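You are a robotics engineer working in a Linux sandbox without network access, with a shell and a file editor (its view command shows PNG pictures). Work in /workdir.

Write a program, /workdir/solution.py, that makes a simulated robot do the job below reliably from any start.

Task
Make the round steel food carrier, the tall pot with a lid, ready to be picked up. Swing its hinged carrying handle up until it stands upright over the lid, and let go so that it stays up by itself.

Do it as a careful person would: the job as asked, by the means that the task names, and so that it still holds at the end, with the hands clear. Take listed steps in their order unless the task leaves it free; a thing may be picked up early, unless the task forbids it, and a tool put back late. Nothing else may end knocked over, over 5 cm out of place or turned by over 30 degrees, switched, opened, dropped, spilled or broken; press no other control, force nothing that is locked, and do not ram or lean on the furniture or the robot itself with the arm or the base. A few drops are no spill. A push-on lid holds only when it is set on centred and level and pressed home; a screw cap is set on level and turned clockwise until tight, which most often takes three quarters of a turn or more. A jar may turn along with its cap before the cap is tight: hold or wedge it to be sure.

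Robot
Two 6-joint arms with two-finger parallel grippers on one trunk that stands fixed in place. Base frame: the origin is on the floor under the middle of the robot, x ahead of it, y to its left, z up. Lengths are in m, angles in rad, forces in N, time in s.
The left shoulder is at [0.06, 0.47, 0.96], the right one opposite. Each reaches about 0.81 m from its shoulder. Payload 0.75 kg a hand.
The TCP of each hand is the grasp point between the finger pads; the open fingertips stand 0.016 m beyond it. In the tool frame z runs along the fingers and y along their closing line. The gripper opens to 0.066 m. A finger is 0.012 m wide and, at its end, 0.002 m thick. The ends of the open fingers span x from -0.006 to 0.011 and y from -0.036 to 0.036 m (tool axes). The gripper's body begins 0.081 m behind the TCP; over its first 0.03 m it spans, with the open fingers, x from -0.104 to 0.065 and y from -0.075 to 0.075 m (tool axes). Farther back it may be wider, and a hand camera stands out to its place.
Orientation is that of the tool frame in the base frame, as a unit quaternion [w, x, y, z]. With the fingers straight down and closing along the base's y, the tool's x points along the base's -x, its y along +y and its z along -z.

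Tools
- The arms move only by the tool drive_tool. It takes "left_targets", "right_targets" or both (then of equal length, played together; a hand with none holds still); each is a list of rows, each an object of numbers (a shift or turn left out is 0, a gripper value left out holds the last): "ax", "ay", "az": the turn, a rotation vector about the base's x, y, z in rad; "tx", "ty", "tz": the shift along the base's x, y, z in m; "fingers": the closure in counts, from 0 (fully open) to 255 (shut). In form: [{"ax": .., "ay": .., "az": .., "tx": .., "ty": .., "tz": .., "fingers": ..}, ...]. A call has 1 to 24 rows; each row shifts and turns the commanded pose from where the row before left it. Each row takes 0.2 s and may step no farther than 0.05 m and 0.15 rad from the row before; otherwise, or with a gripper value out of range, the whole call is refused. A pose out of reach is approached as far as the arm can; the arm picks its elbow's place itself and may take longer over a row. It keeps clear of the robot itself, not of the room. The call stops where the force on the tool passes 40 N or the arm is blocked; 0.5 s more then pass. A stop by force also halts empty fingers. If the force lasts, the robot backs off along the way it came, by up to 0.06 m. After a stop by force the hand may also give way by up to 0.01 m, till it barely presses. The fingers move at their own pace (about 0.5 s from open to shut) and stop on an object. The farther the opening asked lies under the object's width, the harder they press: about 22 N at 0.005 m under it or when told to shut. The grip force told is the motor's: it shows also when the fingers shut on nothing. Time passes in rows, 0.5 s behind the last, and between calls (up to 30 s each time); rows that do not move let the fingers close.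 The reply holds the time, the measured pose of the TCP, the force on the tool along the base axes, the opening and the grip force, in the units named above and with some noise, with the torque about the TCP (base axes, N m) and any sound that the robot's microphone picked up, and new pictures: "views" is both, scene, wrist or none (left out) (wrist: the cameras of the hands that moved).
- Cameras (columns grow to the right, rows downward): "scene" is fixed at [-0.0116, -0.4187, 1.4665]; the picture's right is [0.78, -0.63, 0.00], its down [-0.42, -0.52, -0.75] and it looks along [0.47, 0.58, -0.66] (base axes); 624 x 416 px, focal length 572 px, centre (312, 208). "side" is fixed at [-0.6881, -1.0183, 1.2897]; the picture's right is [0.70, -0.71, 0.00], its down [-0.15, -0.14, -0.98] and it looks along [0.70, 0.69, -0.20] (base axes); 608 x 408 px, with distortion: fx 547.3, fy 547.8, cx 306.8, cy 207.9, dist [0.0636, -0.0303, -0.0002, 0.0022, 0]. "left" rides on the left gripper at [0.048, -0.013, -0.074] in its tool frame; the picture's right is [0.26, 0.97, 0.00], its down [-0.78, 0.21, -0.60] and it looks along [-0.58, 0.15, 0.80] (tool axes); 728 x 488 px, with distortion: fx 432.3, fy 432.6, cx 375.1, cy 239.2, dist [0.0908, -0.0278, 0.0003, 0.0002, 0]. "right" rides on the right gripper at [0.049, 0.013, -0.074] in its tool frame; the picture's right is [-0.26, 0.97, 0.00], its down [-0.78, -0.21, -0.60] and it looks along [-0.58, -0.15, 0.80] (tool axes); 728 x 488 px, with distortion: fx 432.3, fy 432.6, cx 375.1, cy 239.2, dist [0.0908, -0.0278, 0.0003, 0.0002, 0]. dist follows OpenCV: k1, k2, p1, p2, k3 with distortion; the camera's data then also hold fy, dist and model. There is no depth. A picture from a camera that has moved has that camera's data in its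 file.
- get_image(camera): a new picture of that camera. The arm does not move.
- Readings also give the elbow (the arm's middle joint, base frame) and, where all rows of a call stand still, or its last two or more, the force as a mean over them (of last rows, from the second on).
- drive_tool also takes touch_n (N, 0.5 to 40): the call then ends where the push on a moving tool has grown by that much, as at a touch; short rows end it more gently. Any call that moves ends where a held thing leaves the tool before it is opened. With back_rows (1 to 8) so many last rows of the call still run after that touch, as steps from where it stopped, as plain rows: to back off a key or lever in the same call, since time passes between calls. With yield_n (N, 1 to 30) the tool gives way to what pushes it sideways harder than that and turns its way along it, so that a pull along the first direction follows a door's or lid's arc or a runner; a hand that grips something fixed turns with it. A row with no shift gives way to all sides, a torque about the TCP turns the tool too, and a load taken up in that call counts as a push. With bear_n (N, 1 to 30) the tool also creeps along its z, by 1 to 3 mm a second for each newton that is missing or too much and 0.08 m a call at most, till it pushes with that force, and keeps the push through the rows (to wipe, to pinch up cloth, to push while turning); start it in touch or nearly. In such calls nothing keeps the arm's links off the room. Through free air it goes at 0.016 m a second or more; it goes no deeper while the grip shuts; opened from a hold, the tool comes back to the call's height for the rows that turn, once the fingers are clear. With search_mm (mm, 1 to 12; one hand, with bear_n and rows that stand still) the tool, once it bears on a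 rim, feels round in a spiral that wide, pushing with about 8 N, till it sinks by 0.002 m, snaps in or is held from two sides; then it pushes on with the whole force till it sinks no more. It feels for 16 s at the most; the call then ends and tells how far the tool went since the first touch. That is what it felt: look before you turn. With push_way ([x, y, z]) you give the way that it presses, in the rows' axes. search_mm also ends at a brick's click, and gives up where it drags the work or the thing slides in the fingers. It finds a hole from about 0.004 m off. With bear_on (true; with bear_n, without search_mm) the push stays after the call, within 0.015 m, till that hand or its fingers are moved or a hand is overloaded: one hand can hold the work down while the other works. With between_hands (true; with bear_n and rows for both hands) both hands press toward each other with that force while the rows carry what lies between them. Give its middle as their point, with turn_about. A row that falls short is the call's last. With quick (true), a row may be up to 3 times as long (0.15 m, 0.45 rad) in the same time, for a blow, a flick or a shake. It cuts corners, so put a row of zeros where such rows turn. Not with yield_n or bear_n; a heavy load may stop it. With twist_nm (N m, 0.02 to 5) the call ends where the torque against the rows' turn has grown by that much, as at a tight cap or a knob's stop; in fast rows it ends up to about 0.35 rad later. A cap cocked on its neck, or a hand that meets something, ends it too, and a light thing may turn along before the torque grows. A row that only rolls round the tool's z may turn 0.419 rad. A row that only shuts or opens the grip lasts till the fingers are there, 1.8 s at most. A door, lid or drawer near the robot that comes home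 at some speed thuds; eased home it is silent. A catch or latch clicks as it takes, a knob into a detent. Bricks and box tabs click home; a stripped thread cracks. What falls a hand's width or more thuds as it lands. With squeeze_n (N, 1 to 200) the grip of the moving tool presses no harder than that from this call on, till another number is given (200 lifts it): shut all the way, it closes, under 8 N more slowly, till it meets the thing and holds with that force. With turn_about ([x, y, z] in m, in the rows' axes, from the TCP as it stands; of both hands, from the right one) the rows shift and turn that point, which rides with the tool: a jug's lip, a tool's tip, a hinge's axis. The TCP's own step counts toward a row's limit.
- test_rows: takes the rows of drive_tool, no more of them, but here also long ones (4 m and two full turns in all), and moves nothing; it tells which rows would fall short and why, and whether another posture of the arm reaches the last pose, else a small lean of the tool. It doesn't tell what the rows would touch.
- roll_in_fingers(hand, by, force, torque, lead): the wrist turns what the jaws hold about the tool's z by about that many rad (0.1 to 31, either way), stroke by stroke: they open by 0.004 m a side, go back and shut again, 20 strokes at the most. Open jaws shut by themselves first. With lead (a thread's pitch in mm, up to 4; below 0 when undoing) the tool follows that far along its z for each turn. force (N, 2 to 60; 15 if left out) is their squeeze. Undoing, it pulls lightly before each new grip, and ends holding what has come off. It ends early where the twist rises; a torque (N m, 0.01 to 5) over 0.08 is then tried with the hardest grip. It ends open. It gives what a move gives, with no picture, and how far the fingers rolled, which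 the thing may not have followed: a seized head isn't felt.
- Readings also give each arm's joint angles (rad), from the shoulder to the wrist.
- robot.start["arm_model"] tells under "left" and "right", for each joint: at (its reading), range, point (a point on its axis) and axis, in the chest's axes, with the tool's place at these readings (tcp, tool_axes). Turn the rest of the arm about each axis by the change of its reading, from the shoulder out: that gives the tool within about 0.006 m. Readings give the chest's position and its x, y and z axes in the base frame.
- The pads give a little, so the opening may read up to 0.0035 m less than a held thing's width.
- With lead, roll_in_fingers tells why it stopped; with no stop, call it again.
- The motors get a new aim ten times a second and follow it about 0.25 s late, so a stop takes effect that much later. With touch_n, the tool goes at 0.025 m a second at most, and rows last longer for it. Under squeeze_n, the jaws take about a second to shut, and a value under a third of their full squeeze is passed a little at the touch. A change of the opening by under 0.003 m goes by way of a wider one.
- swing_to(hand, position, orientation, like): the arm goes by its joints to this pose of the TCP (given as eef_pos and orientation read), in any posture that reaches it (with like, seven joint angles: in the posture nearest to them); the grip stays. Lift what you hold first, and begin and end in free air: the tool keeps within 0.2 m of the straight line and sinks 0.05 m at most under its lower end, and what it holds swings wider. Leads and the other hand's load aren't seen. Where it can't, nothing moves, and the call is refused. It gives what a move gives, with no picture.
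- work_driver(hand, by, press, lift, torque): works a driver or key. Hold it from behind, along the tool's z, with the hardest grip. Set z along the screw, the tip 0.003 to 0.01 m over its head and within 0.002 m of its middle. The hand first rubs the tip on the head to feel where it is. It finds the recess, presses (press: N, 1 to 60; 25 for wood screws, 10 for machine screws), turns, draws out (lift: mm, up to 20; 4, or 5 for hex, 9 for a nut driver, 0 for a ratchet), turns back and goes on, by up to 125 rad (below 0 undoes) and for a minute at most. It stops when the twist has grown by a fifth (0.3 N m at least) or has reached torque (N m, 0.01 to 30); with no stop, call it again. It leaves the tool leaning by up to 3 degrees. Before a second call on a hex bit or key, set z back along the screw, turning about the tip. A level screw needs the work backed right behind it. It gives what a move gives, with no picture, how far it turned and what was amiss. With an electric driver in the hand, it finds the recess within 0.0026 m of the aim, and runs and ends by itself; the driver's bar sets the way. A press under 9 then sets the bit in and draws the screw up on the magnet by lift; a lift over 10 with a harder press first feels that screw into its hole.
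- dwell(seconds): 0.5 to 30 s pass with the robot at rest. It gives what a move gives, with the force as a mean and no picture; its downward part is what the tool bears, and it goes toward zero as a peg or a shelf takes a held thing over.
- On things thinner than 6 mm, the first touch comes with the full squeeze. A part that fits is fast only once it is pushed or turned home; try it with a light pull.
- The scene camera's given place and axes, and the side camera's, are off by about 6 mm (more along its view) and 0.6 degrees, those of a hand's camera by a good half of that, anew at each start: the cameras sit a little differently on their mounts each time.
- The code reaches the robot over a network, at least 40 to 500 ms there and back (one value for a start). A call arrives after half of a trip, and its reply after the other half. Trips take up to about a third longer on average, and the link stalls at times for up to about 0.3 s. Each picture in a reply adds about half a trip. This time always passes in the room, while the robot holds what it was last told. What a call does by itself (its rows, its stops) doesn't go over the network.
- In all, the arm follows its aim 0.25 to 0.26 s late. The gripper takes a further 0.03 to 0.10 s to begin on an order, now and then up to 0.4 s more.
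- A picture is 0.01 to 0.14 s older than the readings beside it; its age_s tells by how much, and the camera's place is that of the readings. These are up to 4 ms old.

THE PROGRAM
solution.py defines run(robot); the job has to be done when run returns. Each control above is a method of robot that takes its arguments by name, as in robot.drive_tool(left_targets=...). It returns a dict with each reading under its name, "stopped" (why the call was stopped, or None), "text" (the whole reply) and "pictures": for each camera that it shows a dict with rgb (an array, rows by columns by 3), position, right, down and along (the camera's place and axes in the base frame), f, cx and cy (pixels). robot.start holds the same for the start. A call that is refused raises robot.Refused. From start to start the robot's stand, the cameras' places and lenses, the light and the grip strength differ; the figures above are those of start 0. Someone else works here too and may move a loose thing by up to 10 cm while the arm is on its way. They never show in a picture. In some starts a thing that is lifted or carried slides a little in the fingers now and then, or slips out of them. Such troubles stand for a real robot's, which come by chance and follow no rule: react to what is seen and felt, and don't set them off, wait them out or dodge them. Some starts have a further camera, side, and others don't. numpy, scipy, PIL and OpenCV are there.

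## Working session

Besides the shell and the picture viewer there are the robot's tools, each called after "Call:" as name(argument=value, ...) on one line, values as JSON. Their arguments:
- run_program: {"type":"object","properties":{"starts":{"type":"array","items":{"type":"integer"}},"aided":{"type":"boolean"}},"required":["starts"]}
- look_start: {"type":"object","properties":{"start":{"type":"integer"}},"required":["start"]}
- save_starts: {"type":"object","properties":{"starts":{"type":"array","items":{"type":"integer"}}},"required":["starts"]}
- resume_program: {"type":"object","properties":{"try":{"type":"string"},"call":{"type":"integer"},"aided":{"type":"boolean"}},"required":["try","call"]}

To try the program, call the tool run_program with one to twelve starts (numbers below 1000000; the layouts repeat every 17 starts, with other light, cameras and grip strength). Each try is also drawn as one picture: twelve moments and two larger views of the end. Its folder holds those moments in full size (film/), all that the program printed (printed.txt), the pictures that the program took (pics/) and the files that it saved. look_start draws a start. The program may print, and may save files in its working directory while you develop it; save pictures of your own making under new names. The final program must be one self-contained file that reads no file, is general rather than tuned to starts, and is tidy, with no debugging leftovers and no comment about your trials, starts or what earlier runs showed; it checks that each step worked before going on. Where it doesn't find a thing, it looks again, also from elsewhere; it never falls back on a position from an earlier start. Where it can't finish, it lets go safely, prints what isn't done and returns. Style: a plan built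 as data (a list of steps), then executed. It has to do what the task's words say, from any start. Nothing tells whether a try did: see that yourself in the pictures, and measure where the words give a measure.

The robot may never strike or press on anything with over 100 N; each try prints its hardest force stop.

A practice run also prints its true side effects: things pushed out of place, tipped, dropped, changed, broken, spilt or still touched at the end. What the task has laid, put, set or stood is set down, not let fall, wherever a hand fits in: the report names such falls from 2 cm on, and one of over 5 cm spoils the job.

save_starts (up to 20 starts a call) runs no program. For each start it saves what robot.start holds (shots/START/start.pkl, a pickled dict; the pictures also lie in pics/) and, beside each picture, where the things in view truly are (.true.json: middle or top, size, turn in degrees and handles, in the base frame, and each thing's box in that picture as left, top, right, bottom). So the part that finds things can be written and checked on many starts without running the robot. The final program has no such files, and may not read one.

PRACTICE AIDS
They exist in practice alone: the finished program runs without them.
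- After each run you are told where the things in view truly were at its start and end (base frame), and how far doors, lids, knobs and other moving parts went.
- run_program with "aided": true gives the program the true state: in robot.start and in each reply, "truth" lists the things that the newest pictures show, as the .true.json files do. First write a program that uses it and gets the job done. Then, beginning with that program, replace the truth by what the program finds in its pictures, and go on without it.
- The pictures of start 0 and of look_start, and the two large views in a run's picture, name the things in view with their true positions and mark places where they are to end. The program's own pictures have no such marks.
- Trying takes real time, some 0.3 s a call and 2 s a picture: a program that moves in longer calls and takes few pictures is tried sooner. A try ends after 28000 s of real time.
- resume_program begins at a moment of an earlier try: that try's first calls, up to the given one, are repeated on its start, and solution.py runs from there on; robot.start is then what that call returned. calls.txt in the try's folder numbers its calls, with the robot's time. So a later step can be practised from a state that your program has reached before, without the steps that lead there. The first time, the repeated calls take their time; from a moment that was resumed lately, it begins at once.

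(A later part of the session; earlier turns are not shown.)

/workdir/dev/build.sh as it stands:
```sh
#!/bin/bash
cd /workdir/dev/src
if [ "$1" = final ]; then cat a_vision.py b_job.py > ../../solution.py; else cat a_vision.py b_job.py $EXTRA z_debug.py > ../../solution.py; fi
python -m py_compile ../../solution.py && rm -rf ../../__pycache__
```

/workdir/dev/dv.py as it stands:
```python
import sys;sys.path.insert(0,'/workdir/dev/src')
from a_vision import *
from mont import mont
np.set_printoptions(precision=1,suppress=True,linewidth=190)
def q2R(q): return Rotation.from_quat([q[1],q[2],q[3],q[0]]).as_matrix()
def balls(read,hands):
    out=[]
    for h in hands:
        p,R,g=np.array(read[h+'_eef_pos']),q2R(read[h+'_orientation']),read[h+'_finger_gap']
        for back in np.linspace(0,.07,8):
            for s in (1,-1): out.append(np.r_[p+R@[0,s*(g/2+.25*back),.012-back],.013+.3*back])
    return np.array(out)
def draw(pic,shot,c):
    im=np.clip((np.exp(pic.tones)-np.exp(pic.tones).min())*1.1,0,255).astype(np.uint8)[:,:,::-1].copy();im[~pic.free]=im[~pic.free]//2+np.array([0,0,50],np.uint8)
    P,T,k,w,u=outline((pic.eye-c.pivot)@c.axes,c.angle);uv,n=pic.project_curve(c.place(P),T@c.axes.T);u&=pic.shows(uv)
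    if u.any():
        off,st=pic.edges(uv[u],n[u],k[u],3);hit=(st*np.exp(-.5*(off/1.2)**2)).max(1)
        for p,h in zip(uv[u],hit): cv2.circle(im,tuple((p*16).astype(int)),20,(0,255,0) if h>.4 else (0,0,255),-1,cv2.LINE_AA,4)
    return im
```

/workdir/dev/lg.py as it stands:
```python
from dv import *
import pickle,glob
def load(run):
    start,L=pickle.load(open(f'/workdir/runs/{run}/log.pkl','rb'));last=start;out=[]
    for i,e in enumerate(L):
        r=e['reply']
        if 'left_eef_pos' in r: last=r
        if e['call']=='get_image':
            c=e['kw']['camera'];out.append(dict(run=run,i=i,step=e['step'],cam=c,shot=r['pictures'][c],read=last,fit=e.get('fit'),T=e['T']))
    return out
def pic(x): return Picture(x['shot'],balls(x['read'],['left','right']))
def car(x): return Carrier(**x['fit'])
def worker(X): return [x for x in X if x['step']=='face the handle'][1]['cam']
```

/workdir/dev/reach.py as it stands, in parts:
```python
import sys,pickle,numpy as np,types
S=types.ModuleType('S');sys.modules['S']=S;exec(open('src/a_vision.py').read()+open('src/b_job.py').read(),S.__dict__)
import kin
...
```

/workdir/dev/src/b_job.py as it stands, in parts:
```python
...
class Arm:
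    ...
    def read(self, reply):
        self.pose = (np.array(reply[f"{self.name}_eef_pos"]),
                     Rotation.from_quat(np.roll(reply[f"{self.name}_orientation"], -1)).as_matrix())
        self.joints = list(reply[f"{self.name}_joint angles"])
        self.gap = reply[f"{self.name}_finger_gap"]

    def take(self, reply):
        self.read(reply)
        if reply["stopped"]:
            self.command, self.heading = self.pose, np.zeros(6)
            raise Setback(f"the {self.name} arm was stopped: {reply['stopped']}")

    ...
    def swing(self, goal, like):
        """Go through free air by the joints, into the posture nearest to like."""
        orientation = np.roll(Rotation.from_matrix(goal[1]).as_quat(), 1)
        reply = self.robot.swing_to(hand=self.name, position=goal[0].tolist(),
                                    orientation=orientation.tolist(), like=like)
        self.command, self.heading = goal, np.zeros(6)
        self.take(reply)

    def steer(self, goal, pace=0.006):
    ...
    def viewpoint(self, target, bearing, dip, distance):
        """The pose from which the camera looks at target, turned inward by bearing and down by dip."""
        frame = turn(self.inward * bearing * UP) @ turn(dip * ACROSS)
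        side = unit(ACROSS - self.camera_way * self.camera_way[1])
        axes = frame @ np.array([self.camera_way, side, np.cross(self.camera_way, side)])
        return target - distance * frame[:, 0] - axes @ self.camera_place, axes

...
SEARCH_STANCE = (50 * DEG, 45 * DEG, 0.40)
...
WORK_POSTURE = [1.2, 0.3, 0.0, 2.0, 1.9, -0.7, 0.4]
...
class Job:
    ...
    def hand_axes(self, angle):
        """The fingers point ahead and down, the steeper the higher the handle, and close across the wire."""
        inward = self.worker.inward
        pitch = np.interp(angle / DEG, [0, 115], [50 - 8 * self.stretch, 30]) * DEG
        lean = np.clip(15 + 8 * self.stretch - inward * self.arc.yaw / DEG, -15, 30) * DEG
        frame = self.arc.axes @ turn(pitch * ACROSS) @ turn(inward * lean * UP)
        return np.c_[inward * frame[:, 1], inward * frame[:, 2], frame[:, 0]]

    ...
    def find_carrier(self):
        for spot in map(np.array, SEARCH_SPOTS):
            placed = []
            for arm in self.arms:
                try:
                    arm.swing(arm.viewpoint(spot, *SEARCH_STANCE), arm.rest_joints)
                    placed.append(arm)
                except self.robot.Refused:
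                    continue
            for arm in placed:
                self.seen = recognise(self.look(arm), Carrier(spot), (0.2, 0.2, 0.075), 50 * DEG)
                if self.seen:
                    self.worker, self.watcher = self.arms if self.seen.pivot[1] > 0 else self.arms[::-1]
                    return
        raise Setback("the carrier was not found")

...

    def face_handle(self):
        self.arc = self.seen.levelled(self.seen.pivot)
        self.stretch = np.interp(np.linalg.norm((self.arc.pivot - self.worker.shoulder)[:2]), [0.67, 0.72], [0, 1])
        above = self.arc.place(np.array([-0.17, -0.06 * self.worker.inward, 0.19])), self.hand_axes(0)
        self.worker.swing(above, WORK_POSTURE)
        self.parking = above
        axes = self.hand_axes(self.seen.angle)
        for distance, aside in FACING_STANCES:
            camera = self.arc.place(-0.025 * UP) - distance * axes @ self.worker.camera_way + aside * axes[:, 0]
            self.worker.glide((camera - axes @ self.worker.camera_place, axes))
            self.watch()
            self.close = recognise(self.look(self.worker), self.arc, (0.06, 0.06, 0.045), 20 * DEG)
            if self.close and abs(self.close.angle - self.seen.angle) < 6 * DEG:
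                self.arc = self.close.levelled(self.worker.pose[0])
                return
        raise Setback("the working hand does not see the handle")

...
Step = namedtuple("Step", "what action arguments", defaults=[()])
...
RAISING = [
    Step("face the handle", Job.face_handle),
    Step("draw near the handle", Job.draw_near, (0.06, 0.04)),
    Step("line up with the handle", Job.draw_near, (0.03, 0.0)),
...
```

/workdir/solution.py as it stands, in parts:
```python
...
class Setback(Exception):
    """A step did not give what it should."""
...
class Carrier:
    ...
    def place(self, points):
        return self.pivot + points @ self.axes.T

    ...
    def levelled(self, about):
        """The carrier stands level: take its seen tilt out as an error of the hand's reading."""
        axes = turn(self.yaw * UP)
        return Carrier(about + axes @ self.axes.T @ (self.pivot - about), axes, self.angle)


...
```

```bash
cd /workdir/dev; ./build.sh final; cd ..; for s in 12 14; do grep -E "^#|rec|FAIL" runs/013_start$s/debug.txt | sed -n '/set the handle/,$p' | cut -c1-120; done
```

```text
# 39 set the handle upright
    rec l p [547.3  -2.5 885.3] r [-3.8 -0.9  3.1] th -1.6 b 0.75 w 0.42 | true 3.2 [533.   0. 869.]
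    rec l p [547.3  -2.5 885.3] r [-3.8 -0.9  3.2] th -1.8 b 0.75 w 0.36 | true 3.0 [533.   0. 869.]
    rec l p [547.4  -2.4 885.2] r [-3.8 -0.8  4.7] th -4.1 b 0.75 w 0.28 | true 3.0 [533.   0. 869.]
    rec l p [547.3  -2.3 885.2] r [-3.8 -0.9  3. ] th 9.2 b 0.73 w 0.36 | true 14.1 [533.   0. 869.]
    rec l p [547.4  -2.5 885. ] r [-3.8 -0.8  3. ] th 0.4 b 0.75 w 0.43 | true 5.1 [533.   0. 869.]
# 50 slacken the grip
    rec l p [547.3  -2.5 884.9] r [-3.7 -0.8  3.1] th 3.8 b 0.75 w 0.39 | true 4.2 [533.   0. 869.]
    rec l p [547.3  -2.5 884.9] r [-3.7 -0.8  3.1] th 3.7 b 0.75 w 0.41 | true 4.2 [533.   0. 869.]
    rec l p [547.4  -2.6 884.8] r [-3.7 -0.8  3.1] th 3.8 b 0.75 w 0.38 | true 4.2 [533.   0. 869.]
    rec l p [547.3  -2.6 885. ] r [-3.8 -0.8  3.1] th 1.1 b 0.76 w 0.37 | true 1.3 [533.   0. 869.]
    rec l p [547.3  -2.5 885. ] r [-3.8 -0.8  3.1] th 0.3 b 0.76 w 0.31 | true 0.6 [533.   0. 869.]
    rec l p [547.3  -2.7 885.1] r [-3.8 -0.8  3. ] th 0.5 b 0.75 w 0.34 | true 0.6 [533.   0. 869.]
# 62 let go
# 67 confirm that the handle stays up
    rec l p [547.3  -2.7 885.2] r [-3.8 -0.8  3. ] th 0.5 b 0.77 w 0.29 | true 0.6 [533.   0. 869.]
    rec l p [547.4  -2.7 885.1] r [-3.7 -0.8  3. ] th 0.5 b 0.77 w 0.29 | true 0.6 [533.   0. 869.]
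# 39 set the handle upright
    rec r p [528.8   1.2 873. ] r [ 0.  -5.4  3.6] th 7.5 b 0.66 w 0.42 | true 3.3 [527.  -2. 869.]
    rec r p [528.8   1.1 873. ] r [ 0.1 -5.4  3.5] th 0.0 b 0.65 w 0.43 | true -4.2 [527.  -2. 869.]
# 44 slacken the grip
    rec r p [528.9   1.5 872.6] r [-0.  -5.3  3.6] th -4.6 b 0.66 w 0.40 | true -4.4 [527.  -2. 869.]
    rec r p [528.8   1.4 872.6] r [-0.  -5.4  3.4] th -10.4 b 0.66 w 0.41 | true -10.1 [527.  -2. 869.]
    rec r p [529.    1.5 872.5] r [-0.  -5.4  3.5] th -0.3 b 0.67 w 0.44 | true 0.1 [527.  -2. 869.]
    rec r p [529.1   1.8 872.2] r [-0.1 -5.4  3.6] th -0.3 b 0.66 w 0.41 | true 0.1 [527.  -2. 869.]
# 52 let go
# 57 confirm that the handle stays up
    rec r p [528.7   1.2 872.8] r [ 0.  -5.4  3.6] th -0.0 b 0.66 w 0.41 | true 0.1 [527.  -2. 869.]
    rec r p [528.7   1.2 872.9] r [ 0.  -5.4  3.6] th -0.0 b 0.66 w 0.40 | true 0.1 [527.  -2. 869.]
```

```bash
cd /workdir/dev; head -24 ../runs/013_start3/debug.txt | cut -c1-130; head -18 ../runs/013_start3/calls.txt | cut -c1-140; python - <<'E'
from lg import *
np.set_printoptions(precision=3)
for run in ['013_start3','007_start3','013_start6']:
    start,L=pickle.load(open(f'/workdir/runs/{run}/log.pkl','rb'));print(run,np.array(start['right_joint angles']),np.array(start['left_joint angles']))
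    t=0
    for i,e in enumerate(L):
        if e['call']=='swing_to':
            h=e['kw']['hand'];print(' ',i,e['step'][:8],h,np.array(e['kw']['position']),np.array(e['kw']['orientation']),np.array(e['reply'][h+'_joint angles']),'dt %.1f'%(e['reply']['time_s']-t))
        t=e['reply'].get('time_s',t)
print(start['arm_model']['right']['range'])
E
```

```text
# 0 find the carrier
    rec l p [490.  -56.4 874. ] r [-1.2 -2.1 -0.1] th 113.4 b 0.71 w 0.41 | true 114.0 [480. -50. 869.]
# 3 post the watching hand
    rec l p [487.6 -54.8 874.5] r [-1.6 -1.9  1.7] th 114.0 b 0.75 w 0.53 | true 114.0 [480. -50. 869.]
# 5 face the handle
FAILED face the handle
# 5 lay the handle back
# 5 draw the fingers back
# 5 park the hand
# 5 find the carrier
    rec l p [489.6 -56.1 874.1] r [-1.1 -2.   0. ] th 113.6 b 0.71 w 0.45 | true 114.0 [480. -50. 869.]
# 8 post the watching hand
    rec l p [487.5 -54.1 874.3] r [-1.5 -1.8  2. ] th 113.9 b 0.74 w 0.55 | true 114.0 [480. -50. 869.]
# 10 face the handle
    rec l p [487.5 -53.9 874.5] r [-1.5 -1.7  1.9] th 114.1 b 0.76 w 0.70 | true 114.0 [480. -50. 869.]
    rec r p [474.8 -49.9 872.9] r [-0.3 -2.  -1.2] th 113.1 b 0.65 w 0.40 | true 114.0 [480. -50. 869.]
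# 14 draw near the handle
    steer 104 err(tool) [ 1.7 -3.  -0.6] 0.2 +++-++ q5 -0.88 gap 66.2
    rec l p [487.5 -53.7 874.5] r [-1.5 -1.8  2.3] th 114.1 b 0.77 w 0.71 | true 114.0 [480. -50. 869.]
    ref r p [473.9 -47.9 874.8] r [ 0.3 -2.1 -0.7] th 113.0 b 0.75 w 0.43 | true 114.0 [480. -50. 869.]
# 17 line up with the handle
    steer 53 err(tool) [-1.2  0.  -1.3] 0.1 --+-++ q5 -0.82 gap 66.2
    rec l p [487.5 -53.7 874.5] r [-1.5 -1.8  2.3] th 114.1 b 0.78 w 0.72 | true 114.0 [480. -50. 869.]
    ref r p [474.5 -47.7 874.3] r [ 0.6 -2.   0.2] th 113.0 b 0.65 w 0.49 | true 114.0 [480. -50. 869.]
1 1.7 s swing_to
2 3.1 s swing_to
3 3.2 s get_image
4 8.9 s drive_tool
5 9.0 s get_image
6 12.1 s swing_to
7 12.9 s swing_to
8 13.0 s get_image
9 18.7 s drive_tool
10 18.8 s get_image
11 24.0 s swing_to
12 25.8 s drive_tool
13 25.9 s get_image
14 27.8 s get_image
15 32.2 s drive_tool
16 32.3 s get_image
17 33.8 s get_image
18 37.4 s drive_tool
013_start3 [0.653 0.166 0.    1.424 0.    1.562 0.651] [ 0.941  0.476  0.     0.962 -0.002  1.717  0.939]
  0 find the left [0.356 0.169 1.067] [ 0.047  0.465  0.88  -0.086] [ 0.728  0.162  0.     1.403  0.141  1.491 -0.244] dt 1.7
  1 find the right [ 0.356 -0.17   1.067] [ 0.048 -0.465  0.88   0.087] [ 0.721  0.152  0.     1.422  0.14   1.475 -0.25 ] dt 1.4
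  5 find the left [0.356 0.169 1.067] [ 0.047  0.465  0.88  -0.086] [ 0.721  0.157  0.     1.422  0.148  1.475 -0.26 ] dt 3.2
  6 find the right [ 0.356 -0.17   1.067] [ 0.048 -0.465  0.88   0.087] [ 0.721  0.148  0.     1.422  0.145  1.475 -0.253] dt 0.8
  10 face the right [ 0.32  -0.12   1.064] [0.159 0.621 0.698 0.319] [ 1.141 -0.047  0.     1.822  2.536 -0.925 -0.291] dt 5.3
  51 find the left [0.356 0.169 1.067] [ 0.047  0.465  0.88  -0.086] [ 0.719  0.161  0.     1.419  0.15   1.478 -0.26 ] dt 1.2
  52 find the right [ 0.356 -0.17   1.067] [ 0.048 -0.465  0.88   0.087] [ 0.723  0.119  0.     1.431  0.152  1.47  -0.257] dt 3.5
  56 face the right [ 0.315 -0.113  1.064] [0.154 0.626 0.692 0.325] [ 1.162 -0.037  0.     1.815  2.515 -0.923 -0.246] dt 5.0
007_start3 [0.653 0.166 0.    1.424 0.    1.562 0.651] [ 0.941  0.476  0.     0.962 -0.002  1.717  0.939]
  0 find the left [0.356 0.169 1.067] [ 0.047  0.465  0.88  -0.086] [ 0.728  0.157  0.     1.408  0.141  1.485 -0.246] dt 1.8
  1 find the right [ 0.356 -0.17   1.067] [ 0.048 -0.465  0.88   0.087] [ 0.719  0.154  0.     1.422  0.141  1.477 -0.246] dt 1.4
  5 face the right [ 0.321 -0.123  1.065] [0.162 0.618 0.701 0.315] [ 1.14  -0.054  0.     1.826  2.525 -0.93  -0.3  ] dt 4.7
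013_start6 [0.695 0.073 0.    1.452 0.    1.628 0.691] [1.045 0.218 0.    1.208 0.    1.726 1.044]
  0 find the left [0.357 0.17  1.067] [ 0.048  0.465  0.88  -0.086] [ 0.726  0.157  0.     1.41   0.14   1.482 -0.248] dt 2.0
  1 find the right [ 0.356 -0.17   1.067] [ 0.047 -0.466  0.879  0.087] [ 0.721  0.12   0.     1.429  0.143  1.484 -0.25 ] dt 1.9
  5 face the right [ 0.302 -0.107  1.059] [0.148 0.632 0.684 0.333] [ 1.204 -0.044  0.     1.843  2.484 -0.913 -0.157] dt 6.5
[[-3.05433, 3.05433], [-1.81514, 1.22173], [0.0, 0.0], [0.03491, 3.10669], [-3.05433, 3.05433], [-1.8326, 2.19911], [-3.05433, 3.05433]]
```

```bash
cd /workdir/dev; python - <<'E'
p='src/b_job.py';s=open(p).read()
def rep(o,n):
    global s
    assert s.count(o)==1,o
    s=s.replace(o,n)
rep('''    def face_handle(self):
        self.arc = self.seen.levelled(self.seen.pivot)
''','''    def post_worker(self):
        self.arc = self.seen.levelled(self.seen.pivot)
''')
rep('''        above = self.arc.place(np.array([-0.17, -0.06 * self.worker.inward, 0.19])), self.hand_axes(0)
        self.worker.swing(above, WORK_POSTURE)
        self.parking = above
''','''        for height in (0.19, 0.21, 0.23):
            above = self.arc.place(np.array([-0.17, -0.06 * self.worker.inward, height])), self.hand_axes(0)
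            if self.worker.swing(above, WORK_POSTURE):
                self.parking = above
                return
        raise Setback("the arm finds no way into its working posture")

    def face_handle(self):
''')
rep('''        """Go through free air by the joints, into the posture nearest to like."""
        orientation = np.roll(Rotation.from_matrix(goal[1]).as_quat(), 1)
        reply = self.robot.swing_to(hand=self.name, position=goal[0].tolist(),
                                    orientation=orientation.tolist(), like=like)
        self.command, self.heading = goal, np.zeros(6)
        self.take(reply)
''','''        """Go through free air by the joints, into the posture nearest to like. Tell whether there was a way."""
        orientation = np.roll(Rotation.from_matrix(goal[1]).as_quat(), 1)
        try:
            reply = self.robot.swing_to(hand=self.name, position=goal[0].tolist(),
                                        orientation=orientation.tolist(), like=like)
        except self.robot.Refused:
            return False
        self.command, self.heading = goal, np.zeros(6)
        self.take(reply)
        return True
''')
rep('''            placed = []
            for arm in self.arms:
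                try:
                    arm.swing(arm.viewpoint(spot, *SEARCH_STANCE), arm.rest_joints)
                    placed.append(arm)
                except self.robot.Refused:
                    continue
''','''            placed = [arm for arm in self.arms if arm.swing(arm.viewpoint(spot, *SEARCH_STANCE), arm.rest_joints)]
''')
rep('''    Step("face the handle", Job.face_handle),
''','''    Step("post the working hand", Job.post_worker),
    Step("face the handle", Job.face_handle),
''')
open(p,'w').write(s)
E
./build.sh final; md5sum ../solution.py; awk 'length>120' ../solution.py; sed -n '/def find_carrier/,/def draw_near/p' ../solution.py
```

```text
917215b8fe5ec925bdfd31fc9afbbc46  ../solution.py
    def find_carrier(self):
        for spot in map(np.array, SEARCH_SPOTS):
            placed = [arm for arm in self.arms if arm.swing(arm.viewpoint(spot, *SEARCH_STANCE), arm.rest_joints)]
            for arm in placed:
                self.seen = recognise(self.look(arm), Carrier(spot), (0.2, 0.2, 0.075), 50 * DEG)
                if self.seen:
                    self.worker, self.watcher = self.arms if self.seen.pivot[1] > 0 else self.arms[::-1]
                    return
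        raise Setback("the carrier was not found")

    def post_watcher(self):
        self.watcher.glide(self.watcher.viewpoint(self.seen.pivot, *WATCH_STANCES[self.stance]))
        if self.watch(settled=False) < -UPRIGHT_WITHIN:
            raise Setback("the handle lies on the far side, out of reach")

    def post_worker(self):
        self.arc = self.seen.levelled(self.seen.pivot)
        self.stretch = np.interp(np.linalg.norm((self.arc.pivot - self.worker.shoulder)[:2]), [0.67, 0.72], [0, 1])
        for height in (0.19, 0.21, 0.23):
            above = self.arc.place(np.array([-0.17, -0.06 * self.worker.inward, height])), self.hand_axes(0)
            if self.worker.swing(above, WORK_POSTURE):
                self.parking = above
                return
        raise Setback("the arm finds no way into its working posture")

    def face_handle(self):
        axes = self.hand_axes(self.seen.angle)
        for distance, aside in FACING_STANCES:
            camera = self.arc.place(-0.025 * UP) - distance * axes @ self.worker.camera_way + aside * axes[:, 0]
            self.worker.glide((camera - axes @ self.worker.camera_place, axes))
            self.watch()
            self.close = recognise(self.look(self.worker), self.arc, (0.06, 0.06, 0.045), 20 * DEG)
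            if self.close and abs(self.close.angle - self.seen.angle) < 6 * DEG:
                self.arc = self.close.levelled(self.worker.pose[0])
                return
        raise Setback("the working hand does not see the handle")

    def draw_near(self, distance, aside):
```

Call:
run_program(starts=[71,309,1777,8128,46368,104729,271828,314159,424242,618033,707106,866025])

```text
start 71: the program ran to its end; ended at 100 s after 54 calls; force stops 0; side effects: none; picture: runs/014_start71/film.png
truly, at the start (base frame, m): food carrier handle middle [0.421, -0.05, 0.843], turned to 114.0 degrees (shut 114.0, open 0.0); food carrier lid middle [0.48, -0.05, 0.907], turned -90.0 degrees; steel food carrier middle [0.48, -0.05, 0.818], turned -90.0 degrees; washer middle [0.628, -0.15, 0.755], turned -54.0 degrees; washer middle [0.626, -0.148, 0.753], turned -67.0 degrees; washer middle [0.627, -0.147, 0.751], turned -84.0 degrees; steel sleeve middle [0.641, 0.231, 0.768], turned 128.0 degrees; washer middle [0.622, -0.023, 0.751], turned -62.0 degrees; hex nut middle [0.636, -0.127, 0.756], turned -35.0 degrees; hex nut middle [0.64, -0.012, 0.754], turned -53.0 degrees; washer middle [0.626, -0.108, 0.751], turned -47.0 degrees; washer middle [0.63, -0.104, 0.755], turned -87.0 degrees; washer middle [0.628, -0.102, 0.753], turned -49.0 degrees; washer middle [0.646, -0.163, 0.751], turned -45.0 degrees; cone bolt middle [0.668, 0.133, 0.756], turned 47.0 degrees; washer middle [0.637, -0.127, 0.751], turned -37.0 degrees
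truly, at the end (base frame, m): food carrier handle middle [0.483, -0.047, 0.934], turned to -0.5 degrees (shut 114.0, open 0.0); food carrier lid middle [0.483, -0.047, 0.907], turned -91.0 degrees; steel food carrier middle [0.483, -0.047, 0.818], turned -91.0 degrees; steel sleeve middle [0.641, 0.231, 0.768], turned 128.0 degrees; steel sleeve middle [0.652, 0.243, 0.771], turned 48.0 degrees; cone bolt middle [0.668, 0.133, 0.756], turned 47.0 degrees; washer middle [0.622, -0.023, 0.751], turned -62.0 degrees; steel sleeve middle [0.674, 0.261, 0.772], turned -126.0 degrees; hex nut middle [0.64, -0.012, 0.754], turned -53.0 degrees; washer middle [0.653, 0.011, 0.751], turned -42.0 degrees; steel sleeve middle [0.649, 0.309, 0.764], turned 114.0 degrees; buried steel sleeve middle [0.663, 0.29, 0.757], turned 86.0 degrees; cone bolt middle [0.704, 0.094, 0.763], turned 24.0 degrees; hex nut middle [0.666, -0.017, 0.762], turned -59.0 degrees; steel sleeve middle [0.632, 0.35, 0.763], turned -65.0 degrees; hex nut middle [0.663, -0.022, 0.754], turned -67.0 degrees
truly, parts that move: food carrier handle turns from 114 (shut) to 0 (open) degrees: 114 at the start, -0.5 to 114 on the way, -0.5 at the end
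The handle stands by itself, 0.6 degrees from upright.

start 309: the program ran to its end; ended at 120 s after 54 calls; force stops 0; side effects: none; picture: runs/014_start309/film.png
truly, at the start (base frame, m): food carrier handle middle [0.421, -0.05, 0.843], turned to 114.0 degrees (shut 114.0, open 0.0); food carrier lid middle [0.48, -0.05, 0.907], turned -90.0 degrees; steel food carrier middle [0.48, -0.05, 0.818], turned -90.0 degrees; washer middle [0.628, -0.15, 0.755], turned -54.0 degrees; washer middle [0.626, -0.148, 0.753], turned -67.0 degrees; washer middle [0.627, -0.147, 0.751], turned -84.0 degrees; steel sleeve middle [0.641, 0.231, 0.768], turned 128.0 degrees; hex nut middle [0.636, -0.127, 0.756], turned -35.0 degrees; washer middle [0.627, -0.07, 0.755], turned -67.0 degrees; washer middle [0.626, -0.068, 0.753], turned -34.0 degrees; washer middle [0.637, -0.127, 0.751], turned -37.0 degrees; steel sleeve middle [0.652, 0.243, 0.771], turned 48.0 degrees; hex nut middle [0.646, -0.07, 0.762], turned -65.0 degrees; washer middle [0.646, -0.163, 0.751], turned -45.0 degrees; washer middle [0.65, -0.109, 0.753], turned -39.0 degrees; cone bolt middle [0.668, 0.133, 0.756], turned 47.0 degrees
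truly, at the end (base frame, m): food carrier handle middle [0.481, -0.048, 0.934], turned to 0.6 degrees (shut 114.0, open 0.0); food carrier lid middle [0.482, -0.048, 0.907], turned -92.0 degrees; steel food carrier middle [0.482, -0.048, 0.818], turned -92.0 degrees; steel sleeve middle [0.641, 0.231, 0.768], turned 128.0 degrees; steel sleeve middle [0.652, 0.243, 0.771], turned 48.0 degrees; washer middle [0.622, -0.023, 0.751], turned -62.0 degrees; hex nut middle [0.64, -0.012, 0.754], turned -53.0 degrees; steel sleeve middle [0.674, 0.261, 0.772], turned -126.0 degrees; washer middle [0.653, 0.011, 0.751], turned -42.0 degrees; steel sleeve middle [0.649, 0.309, 0.764], turned 114.0 degrees; buried steel sleeve middle [0.672, 0.277, 0.763], turned 101.0 degrees; buried steel sleeve middle [0.663, 0.29, 0.757], turned 86.0 degrees; cone bolt middle [0.704, 0.094, 0.763], turned 24.0 degrees; hex nut middle [0.666, -0.017, 0.762], turned -59.0 degrees; steel sleeve middle [0.632, 0.35, 0.763], turned -65.0 degrees; hex nut middle [0.663, -0.022, 0.754], turned -67.0 degrees
truly, parts that move: food carrier handle turns from 114 (shut) to 0 (open) degrees: 114 at the start, 0.6 to 114 on the way, 0.6 at the end
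The handle stands by itself, 0.4 degrees from upright.

start 1777: the program ran to its end; ended at 115 s after 55 calls; force stops 0; side effects: none; picture: runs/014_start1777/film.png
truly, at the start (base frame, m): food carrier handle middle [0.421, -0.05, 0.843], turned to 114.0 degrees (shut 114.0, open 0.0); food carrier lid middle [0.48, -0.05, 0.907], turned -90.0 degrees; steel food carrier middle [0.48, -0.05, 0.818], turned -90.0 degrees; hex nut middle [0.64, -0.012, 0.754], turned -53.0 degrees; steel sleeve middle [0.641, 0.231, 0.768], turned 128.0 degrees; washer middle [0.653, 0.011, 0.751], turned -42.0 degrees; cone bolt middle [0.668, 0.133, 0.756], turned 47.0 degrees; hex nut middle [0.666, -0.017, 0.762], turned -59.0 degrees; steel sleeve middle [0.652, 0.243, 0.771], turned 48.0 degrees; hex nut middle [0.646, -0.071, 0.762], turned -65.0 degrees; hex nut middle [0.663, -0.022, 0.754], turned -67.0 degrees; steel sleeve middle [0.664, 0.208, 0.757], turned -96.0 degrees; washer middle [0.629, -0.104, 0.755], turned -87.0 degrees; buried steel sleeve middle [0.654, 0.24, 0.757], turned 64.0 degrees; hex nut middle [0.65, -0.072, 0.754], turned -52.0 degrees; washer middle [0.638, -0.09, 0.751], turned -52.0 degrees
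truly, at the end (base frame, m): food carrier handle middle [0.48, -0.048, 0.934], turned to 1.0 degrees (shut 114.0, open 0.0); food carrier lid middle [0.481, -0.048, 0.907], turned -89.0 degrees; steel food carrier middle [0.481, -0.048, 0.818], turned -89.0 degrees; steel sleeve middle [0.641, 0.231, 0.768], turned 128.0 degrees; steel sleeve middle [0.652, 0.243, 0.771], turned 48.0 degrees; washer middle [0.622, -0.023, 0.751], turned -62.0 degrees; steel sleeve middle [0.664, 0.208, 0.757], turned -96.0 degrees; hex nut middle [0.64, -0.012, 0.754], turned -53.0 degrees; washer middle [0.653, 0.011, 0.751], turned -42.0 degrees; steel sleeve middle [0.672, 0.244, 0.771], turned 42.0 degrees; cone bolt middle [0.672, 0.221, 0.761], turned -95.0 degrees; steel sleeve middle [0.686, 0.175, 0.757], turned 127.0 degrees; steel sleeve middle [0.674, 0.26, 0.772], turned -126.0 degrees; hex nut middle [0.666, -0.017, 0.762], turned -59.0 degrees; hex nut middle [0.643, -0.052, 0.754], turned -66.0 degrees; steel sleeve middle [0.649, 0.309, 0.764], turned 114.0 degrees
truly, parts that move: food carrier handle turns from 114 (shut) to 0 (open) degrees: 114 at the start, 1 to 114 on the way, 1 at the end
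The handle stands by itself, 0.7 degrees from upright.

start 8128: the program ran to its end; ended at 115 s after 55 calls; force stops 0; side effects: none; picture: runs/014_start8128/film.png
truly, at the start (base frame, m): food carrier handle middle [0.471, 0.0, 0.843], turned to 114.0 degrees (shut 114.0, open 0.0); food carrier lid middle [0.53, 0.0, 0.907], turned -90.0 degrees; steel food carrier middle [0.53, 0.0, 0.818], turned -90.0 degrees
truly, at the end (base frame, m): food carrier handle middle [0.531, -0.001, 0.934], turned to 0.5 degrees (shut 114.0, open 0.0); food carrier lid middle [0.532, -0.001, 0.907], turned -90.0 degrees; steel food carrier middle [0.532, -0.001, 0.818], turned -90.0 degrees; washer middle [0.678, -0.1, 0.755], turned -54.0 degrees; washer middle [0.676, -0.098, 0.753], turned -67.0 degrees; washer middle [0.677, -0.097, 0.751], turned -84.0 degrees; hex nut middle [0.686, -0.078, 0.756], turned -35.0 degrees; washer middle [0.696, -0.113, 0.751], turned -45.0 degrees; washer middle [0.708, -0.155, 0.751], turned -44.0 degrees; washer middle [0.676, -0.058, 0.751], turned -47.0 degrees; washer middle [0.707, -0.132, 0.753], turned -87.0 degrees; washer middle [0.687, -0.077, 0.751], turned -37.0 degrees; washer middle [0.679, -0.054, 0.755], turned -87.0 degrees; washer middle [0.712, -0.155, 0.753], turned -46.0 degrees; washer middle [0.678, -0.052, 0.753], turned -49.0 degrees; washer middle [0.712, -0.129, 0.751], turned -63.0 degrees
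truly, parts that move: food carrier handle turns from 114 (shut) to 0 (open) degrees: 114 at the start, 0.5 to 114 on the way, 0.5 at the end
The handle stands by itself, 0.2 degrees from upright.

start 46368: the program ran to its end; ended at 119 s after 54 calls; force stops 0; side effects: none; picture: runs/014_start46368/film.png
truly, at the start (base frame, m): food carrier handle middle [0.421, -0.05, 0.843], turned to 114.0 degrees (shut 114.0, open 0.0); food carrier lid middle [0.48, -0.05, 0.907], turned -90.0 degrees; steel food carrier middle [0.48, -0.05, 0.818], turned -90.0 degrees; washer middle [0.628, -0.15, 0.755], turned -54.0 degrees; washer middle [0.626, -0.148, 0.753], turned -67.0 degrees; washer middle [0.627, -0.147, 0.751], turned -84.0 degrees; hex nut middle [0.636, -0.127, 0.756], turned -35.0 degrees; washer middle [0.627, -0.07, 0.755], turned -67.0 degrees; washer middle [0.637, -0.127, 0.751], turned -37.0 degrees; hex nut middle [0.646, -0.07, 0.762], turned -65.0 degrees; washer middle [0.646, -0.163, 0.751], turned -45.0 degrees; washer middle [0.65, -0.109, 0.753], turned -39.0 degrees; washer middle [0.657, -0.182, 0.753], turned -87.0 degrees; washer middle [0.664, -0.155, 0.755], turned -59.0 degrees; washer middle [0.662, -0.157, 0.753], turned -38.0 degrees; washer middle [0.658, -0.205, 0.751], turned -44.0 degrees
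truly, at the end (base frame, m): food carrier handle middle [0.48, -0.049, 0.934], turned to 1.0 degrees (shut 114.0, open 0.0); food carrier lid middle [0.481, -0.049, 0.907], turned -90.0 degrees; steel food carrier middle [0.481, -0.049, 0.818], turned -90.0 degrees; steel sleeve middle [0.641, 0.231, 0.768], turned 128.0 degrees; steel sleeve middle [0.652, 0.243, 0.771], turned 48.0 degrees; washer middle [0.622, -0.023, 0.751], turned -62.0 degrees; steel sleeve middle [0.664, 0.208, 0.757], turned -96.0 degrees; hex nut middle [0.64, -0.012, 0.754], turned -53.0 degrees; washer middle [0.653, 0.011, 0.751], turned -42.0 degrees; steel sleeve middle [0.672, 0.244, 0.771], turned 42.0 degrees; cone bolt middle [0.672, 0.222, 0.761], turned -95.0 degrees; steel sleeve middle [0.674, 0.261, 0.772], turned -126.0 degrees; hex nut middle [0.666, -0.017, 0.762], turned -59.0 degrees; steel sleeve middle [0.649, 0.309, 0.764], turned 114.0 degrees; cone bolt middle [0.704, 0.094, 0.763], turned 24.0 degrees; buried steel sleeve middle [0.672, 0.277, 0.763], turned 101.0 degrees
truly, parts that move: food carrier handle turns from 114 (shut) to 0 (open) degrees: 114 at the start, 1 to 114 on the way, 1 at the end
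The handle stands by itself, 0.8 degrees from upright.

start 104729: the program ran to its end; ended at 123 s after 54 calls; force stops 0; side effects: none; picture: runs/014_start104729/film.png
truly, at the start (base frame, m): food carrier handle middle [0.421, -0.05, 0.843], turned to 114.0 degrees (shut 114.0, open 0.0); food carrier lid middle [0.48, -0.05, 0.907], turned -90.0 degrees; steel food carrier middle [0.48, -0.05, 0.818], turned -90.0 degrees; steel sleeve middle [0.641, 0.231, 0.768], turned 128.0 degrees; steel sleeve middle [0.652, 0.243, 0.771], turned 48.0 degrees; cone bolt middle [0.668, 0.133, 0.756], turned 47.0 degrees; buried steel sleeve middle [0.654, 0.24, 0.757], turned 64.0 degrees; steel sleeve middle [0.664, 0.208, 0.757], turned -96.0 degrees; washer middle [0.653, 0.011, 0.751], turned -42.0 degrees; steel sleeve middle [0.672, 0.244, 0.771], turned 42.0 degrees; buried steel sleeve middle [0.66, 0.253, 0.757], turned 64.0 degrees
truly, at the end (base frame, m): food carrier handle middle [0.483, -0.049, 0.934], turned to 0.6 degrees (shut 114.0, open 0.0); food carrier lid middle [0.484, -0.049, 0.907], turned -90.0 degrees; steel food carrier middle [0.484, -0.049, 0.818], turned -90.0 degrees; steel sleeve middle [0.641, 0.231, 0.768], turned 128.0 degrees; steel sleeve middle [0.652, 0.243, 0.771], turned 48.0 degrees; cone bolt middle [0.668, 0.133, 0.756], turned 47.0 degrees; washer middle [0.622, -0.023, 0.751], turned -62.0 degrees; hex nut middle [0.64, -0.012, 0.754], turned -53.0 degrees; washer middle [0.653, 0.011, 0.751], turned -42.0 degrees; steel sleeve middle [0.686, 0.175, 0.757], turned 127.0 degrees; steel sleeve middle [0.674, 0.261, 0.772], turned -126.0 degrees; hex nut middle [0.666, -0.017, 0.762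], turned -59.0 degrees; steel sleeve middle [0.649, 0.309, 0.764], turned 114.0 degrees; cone bolt middle [0.704, 0.094, 0.763], turned 24.0 degrees; hex nut middle [0.643, -0.052, 0.754], turned -66.0 degrees; buried steel sleeve middle [0.672, 0.277, 0.763], turned 101.0 degrees
truly, parts that move: food carrier handle turns from 114 (shut) to 0 (open) degrees: 114 at the start, 0.6 to 114 on the way, 0.6 at the end
The handle stands by itself, 0.4 degrees from upright.

start 271828: the program ran to its end; ended at 118 s after 55 calls; force stops 0; side effects: none; picture: runs/014_start271828/film.png
truly, at the start (base frame, m): food carrier handle middle [0.471, 0.0, 0.843], turned to 114.0 degrees (shut 114.0, open 0.0); food carrier lid middle [0.53, 0.0, 0.907], turned -90.0 degrees; steel food carrier middle [0.53, 0.0, 0.818], turned -90.0 degrees
truly, at the end (base frame, m): food carrier handle middle [0.526, -0.003, 0.934], turned to -0.1 degrees (shut 114.0, open 0.0); food carrier lid middle [0.525, -0.003, 0.907], turned -89.0 degrees; steel food carrier middle [0.525, -0.003, 0.818], turned -89.0 degrees; washer middle [0.678, -0.1, 0.755], turned -54.0 degrees; washer middle [0.676, -0.098, 0.753], turned -67.0 degrees; washer middle [0.677, -0.097, 0.751], turned -84.0 degrees; hex nut middle [0.686, -0.078, 0.756], turned -35.0 degrees; washer middle [0.696, -0.113, 0.751], turned -45.0 degrees; washer middle [0.676, -0.058, 0.751], turned -47.0 degrees; washer middle [0.707, -0.132, 0.753], turned -87.0 degrees; washer middle [0.687, -0.077, 0.751], turned -37.0 degrees; washer middle [0.679, -0.054, 0.755], turned -87.0 degrees; washer middle [0.678, -0.052, 0.753], turned -49.0 degrees; washer middle [0.712, -0.129, 0.751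], turned -63.0 degrees; washer middle [0.712, -0.107, 0.753], turned -38.0 degrees; washer middle [0.713, -0.105, 0.755], turned -59.0 degrees
truly, parts that move: food carrier handle turns from 114 (shut) to 0 (open) degrees: 114 at the start, -0.1 to 114 on the way, -0.1 at the end
The handle stands by itself, 0.2 degrees from upright.

start 314159: the program ran to its end; ended at 122 s after 54 calls; force stops 0; side effects: none; picture: runs/014_start314159/film.png
truly, at the start (base frame, m): food carrier handle middle [0.471, 0.0, 0.843], turned to 114.0 degrees (shut 114.0, open 0.0); food carrier lid middle [0.53, 0.0, 0.907], turned -90.0 degrees; steel food carrier middle [0.53, 0.0, 0.818], turned -90.0 degrees
truly, at the end (base frame, m): food carrier handle middle [0.529, 0.004, 0.934], turned to 0.5 degrees (shut 114.0, open 0.0); food carrier lid middle [0.529, 0.004, 0.907], turned -91.0 degrees; steel food carrier middle [0.529, 0.004, 0.818], turned -91.0 degrees; washer middle [0.672, 0.027, 0.751], turned -62.0 degrees; hex nut middle [0.69, 0.038, 0.754], turned -53.0 degrees; washer middle [0.703, 0.061, 0.751], turned -42.0 degrees; hex nut middle [0.716, 0.033, 0.762], turned -59.0 degrees; cone bolt middle [0.754, 0.144, 0.763], turned 24.0 degrees; washer middle [0.676, -0.018, 0.753], turned -34.0 degrees; washer middle [0.677, -0.02, 0.755], turned -67.0 degrees; hex nut middle [0.713, 0.028, 0.754], turned -67.0 degrees; hex nut middle [0.693, -0.002, 0.754], turned -66.0 degrees; washer middle [0.678, -0.021, 0.751], turned -64.0 degrees; hex nut middle [0.729, 0.041, 0.754], turned -75.0 degrees; cone bolt middle [0.776, 0.202, 0.765], turned -52.0 degrees; hex nut middle [0.696, -0.02, 0.762], turned -65.0 degrees
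truly, parts that move: food carrier handle turns from 114 (shut) to 0 (open) degrees: 114 at the start, 0.5 to 114 on the way, 0.5 at the end
The handle stands by itself, 0.3 degrees from upright.

start 424242: the program ran to its end; ended at 113 s after 54 calls; force stops 0; side effects: none; picture: runs/014_start424242/film.png
truly, at the start (base frame, m): food carrier handle middle [0.471, 0.05, 0.843], turned to 114.0 degrees (shut 114.0, open 0.0); food carrier lid middle [0.53, 0.05, 0.907], turned -90.0 degrees; steel food carrier middle [0.53, 0.05, 0.818], turned -90.0 degrees; washer middle [0.678, -0.05, 0.755], turned -54.0 degrees; washer middle [0.676, -0.048, 0.753], turned -67.0 degrees; washer middle [0.677, -0.047, 0.751], turned -84.0 degrees; washer middle [0.676, -0.008, 0.751], turned -47.0 degrees; washer middle [0.68, -0.004, 0.755], turned -87.0 degrees; washer middle [0.678, -0.002, 0.753], turned -49.0 degrees; hex nut middle [0.686, -0.027, 0.756], turned -35.0 degrees
truly, at the end (base frame, m): food carrier handle middle [0.533, 0.046, 0.934], turned to 0.7 degrees (shut 114.0, open 0.0); food carrier lid middle [0.534, 0.046, 0.907], turned -92.0 degrees; steel food carrier middle [0.534, 0.046, 0.818], turned -92.0 degrees; washer middle [0.678, -0.05, 0.755], turned -54.0 degrees; washer middle [0.676, -0.048, 0.753], turned -67.0 degrees; washer middle [0.677, -0.047, 0.751], turned -84.0 degrees; hex nut middle [0.686, -0.027, 0.756], turned -35.0 degrees; washer middle [0.696, -0.063, 0.751], turned -45.0 degrees; washer middle [0.676, -0.008, 0.751], turned -47.0 degrees; washer middle [0.68, -0.004, 0.755], turned -87.0 degrees; washer middle [0.687, -0.027, 0.751], turned -37.0 degrees; washer middle [0.678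, -0.002, 0.753], turned -49.0 degrees; washer middle [0.707, -0.082, 0.753], turned -87.0 degrees; washer middle [0.708, -0.105, 0.751], turned -44.0 degrees; washer middle [0.712, -0.104, 0.753], turned -46.0 degrees; washer middle [0.718, -0.126, 0.755], turned -68.0 degrees
truly, parts that move: food carrier handle turns from 114 (shut) to 0 (open) degrees: 114 at the start, 0.7 to 114 on the way, 0.7 at the end
The handle stands by itself, 0.2 degrees from upright.

start 618033: the program ran to its end; ended at 114 s after 55 calls; force stops 0; side effects: none; picture: runs/014_start618033/film.png
truly, at the start (base frame, m): food carrier handle middle [0.471, 0.0, 0.843], turned to 114.0 degrees (shut 114.0, open 0.0); food carrier lid middle [0.53, 0.0, 0.907], turned -90.0 degrees; steel food carrier middle [0.53, 0.0, 0.818], turned -90.0 degrees; washer middle [0.678, -0.1, 0.755], turned -54.0 degrees; washer middle [0.676, -0.098, 0.753], turned -67.0 degrees; washer middle [0.677, -0.097, 0.751], turned -84.0 degrees
truly, at the end (base frame, m): food carrier handle middle [0.526, -0.002, 0.934], turned to 0.3 degrees (shut 114.0, open 0.0); food carrier lid middle [0.527, -0.002, 0.907], turned -87.0 degrees; steel food carrier middle [0.527, -0.002, 0.818], turned -87.0 degrees; washer middle [0.678, -0.1, 0.755], turned -54.0 degrees; washer middle [0.676, -0.098, 0.753], turned -67.0 degrees; washer middle [0.677, -0.097, 0.751], turned -84.0 degrees; hex nut middle [0.686, -0.078, 0.756], turned -35.0 degrees; washer middle [0.696, -0.113, 0.751], turned -45.0 degrees; washer middle [0.708, -0.155, 0.751], turned -44.0 degrees; washer middle [0.707, -0.132, 0.753], turned -87.0 degrees; washer middle [0.676, -0.058, 0.751], turned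 -47.0 degrees; washer middle [0.687, -0.077, 0.751], turned -37.0 degrees; washer middle [0.712, -0.155, 0.753], turned -46.0 degrees; washer middle [0.679, -0.054, 0.755], turned -87.0 degrees; washer middle [0.678, -0.052, 0.753], turned -49.0 degrees; washer middle [0.718, -0.176, 0.755], turned -68.0 degrees
truly, parts that move: food carrier handle turns from 114 (shut) to 0 (open) degrees: 114 at the start, 0.3 to 114 on the way, 0.3 at the end
The handle stands by itself, 0.0 degrees from upright.

start 707106: the program ran to its end; ended at 127 s after 55 calls; force stops 0; side effects: none; picture: runs/014_start707106/film.png
truly, at the start (base frame, m): food carrier handle middle [0.471, 0.0, 0.843], turned to 114.0 degrees (shut 114.0, open 0.0); food carrier lid middle [0.53, 0.0, 0.907], turned -90.0 degrees; steel food carrier middle [0.53, 0.0, 0.818], turned -90.0 degrees
truly, at the end (base frame, m): food carrier handle middle [0.529, -0.004, 0.934], turned to 0.1 degrees (shut 114.0, open 0.0); food carrier lid middle [0.529, -0.004, 0.907], turned -90.0 degrees; steel food carrier middle [0.529, -0.004, 0.818], turned -90.0 degrees; washer middle [0.678, -0.1, 0.755], turned -54.0 degrees; washer middle [0.676, -0.098, 0.753], turned -67.0 degrees; washer middle [0.677, -0.097, 0.751], turned -84.0 degrees; hex nut middle [0.686, -0.077, 0.756], turned -35.0 degrees; washer middle [0.696, -0.113, 0.751], turned -45.0 degrees; washer middle [0.708, -0.155, 0.751], turned -44.0 degrees; washer middle [0.707, -0.132, 0.753], turned -87.0 degrees; washer middle [0.676, -0.058, 0.751], turned -47.0 degrees; washer middle [0.712, -0.154, 0.753], turned -46.0 degrees; washer middle [0.687, -0.077, 0.751], turned -37.0 degrees; washer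 middle [0.68, -0.054, 0.755], turned -87.0 degrees; washer middle [0.678, -0.052, 0.753], turned -49.0 degrees; washer middle [0.712, -0.129, 0.751], turned -63.0 degrees
truly, parts that move: food carrier handle turns from 114 (shut) to 0 (open) degrees: 114 at the start, 0.1 to 114 on the way, 0.1 at the end
The handle stands by itself, 0.1 degrees from upright.

start 866025: the program ran to its end; ended at 115 s after 55 calls; force stops 0; side effects: none; picture: runs/014_start866025/film.png
truly, at the start (base frame, m): food carrier handle middle [0.471, 0.0, 0.843], turned to 114.0 degrees (shut 114.0, open 0.0); food carrier lid middle [0.53, 0.0, 0.907], turned -90.0 degrees; steel food carrier middle [0.53, 0.0, 0.818], turned -90.0 degrees
truly, at the end (base frame, m): food carrier handle middle [0.527, -0.002, 0.934], turned to 0.8 degrees (shut 114.0, open 0.0); food carrier lid middle [0.528, -0.002, 0.907], turned -89.0 degrees; steel food carrier middle [0.528, -0.002, 0.818], turned -89.0 degrees; washer middle [0.678, -0.1, 0.755], turned -54.0 degrees; washer middle [0.676, -0.098, 0.753], turned -67.0 degrees; washer middle [0.677, -0.097, 0.751], turned -84.0 degrees; hex nut middle [0.686, -0.077, 0.756], turned -35.0 degrees; washer middle [0.696, -0.113, 0.751], turned -45.0 degrees; washer middle [0.676, -0.058, 0.751], turned -47.0 degrees; washer middle [0.708, -0.155, 0.751], turned -44.0 degrees; washer middle [0.707, -0.132, 0.753], turned -87.0 degrees; washer middle [0.687, -0.077, 0.751], turned -37.0 degrees; washer middle [0.68, -0.054, 0.755], turned -87.0 degrees; washer middle [0.712, -0.154, 0.753], turned -46.0 degrees; washer middle [0.678, -0.052, 0.753], turned -49.0 degrees; washer middle [0.718, -0.176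, 0.755], turned -68.0 degrees
truly, parts that move: food carrier handle turns from 114 (shut) to 0 (open) degrees: 114 at the start, 0.8 to 114 on the way, 0.8 at the end
The handle stands by itself, 0.5 degrees from upright.
```

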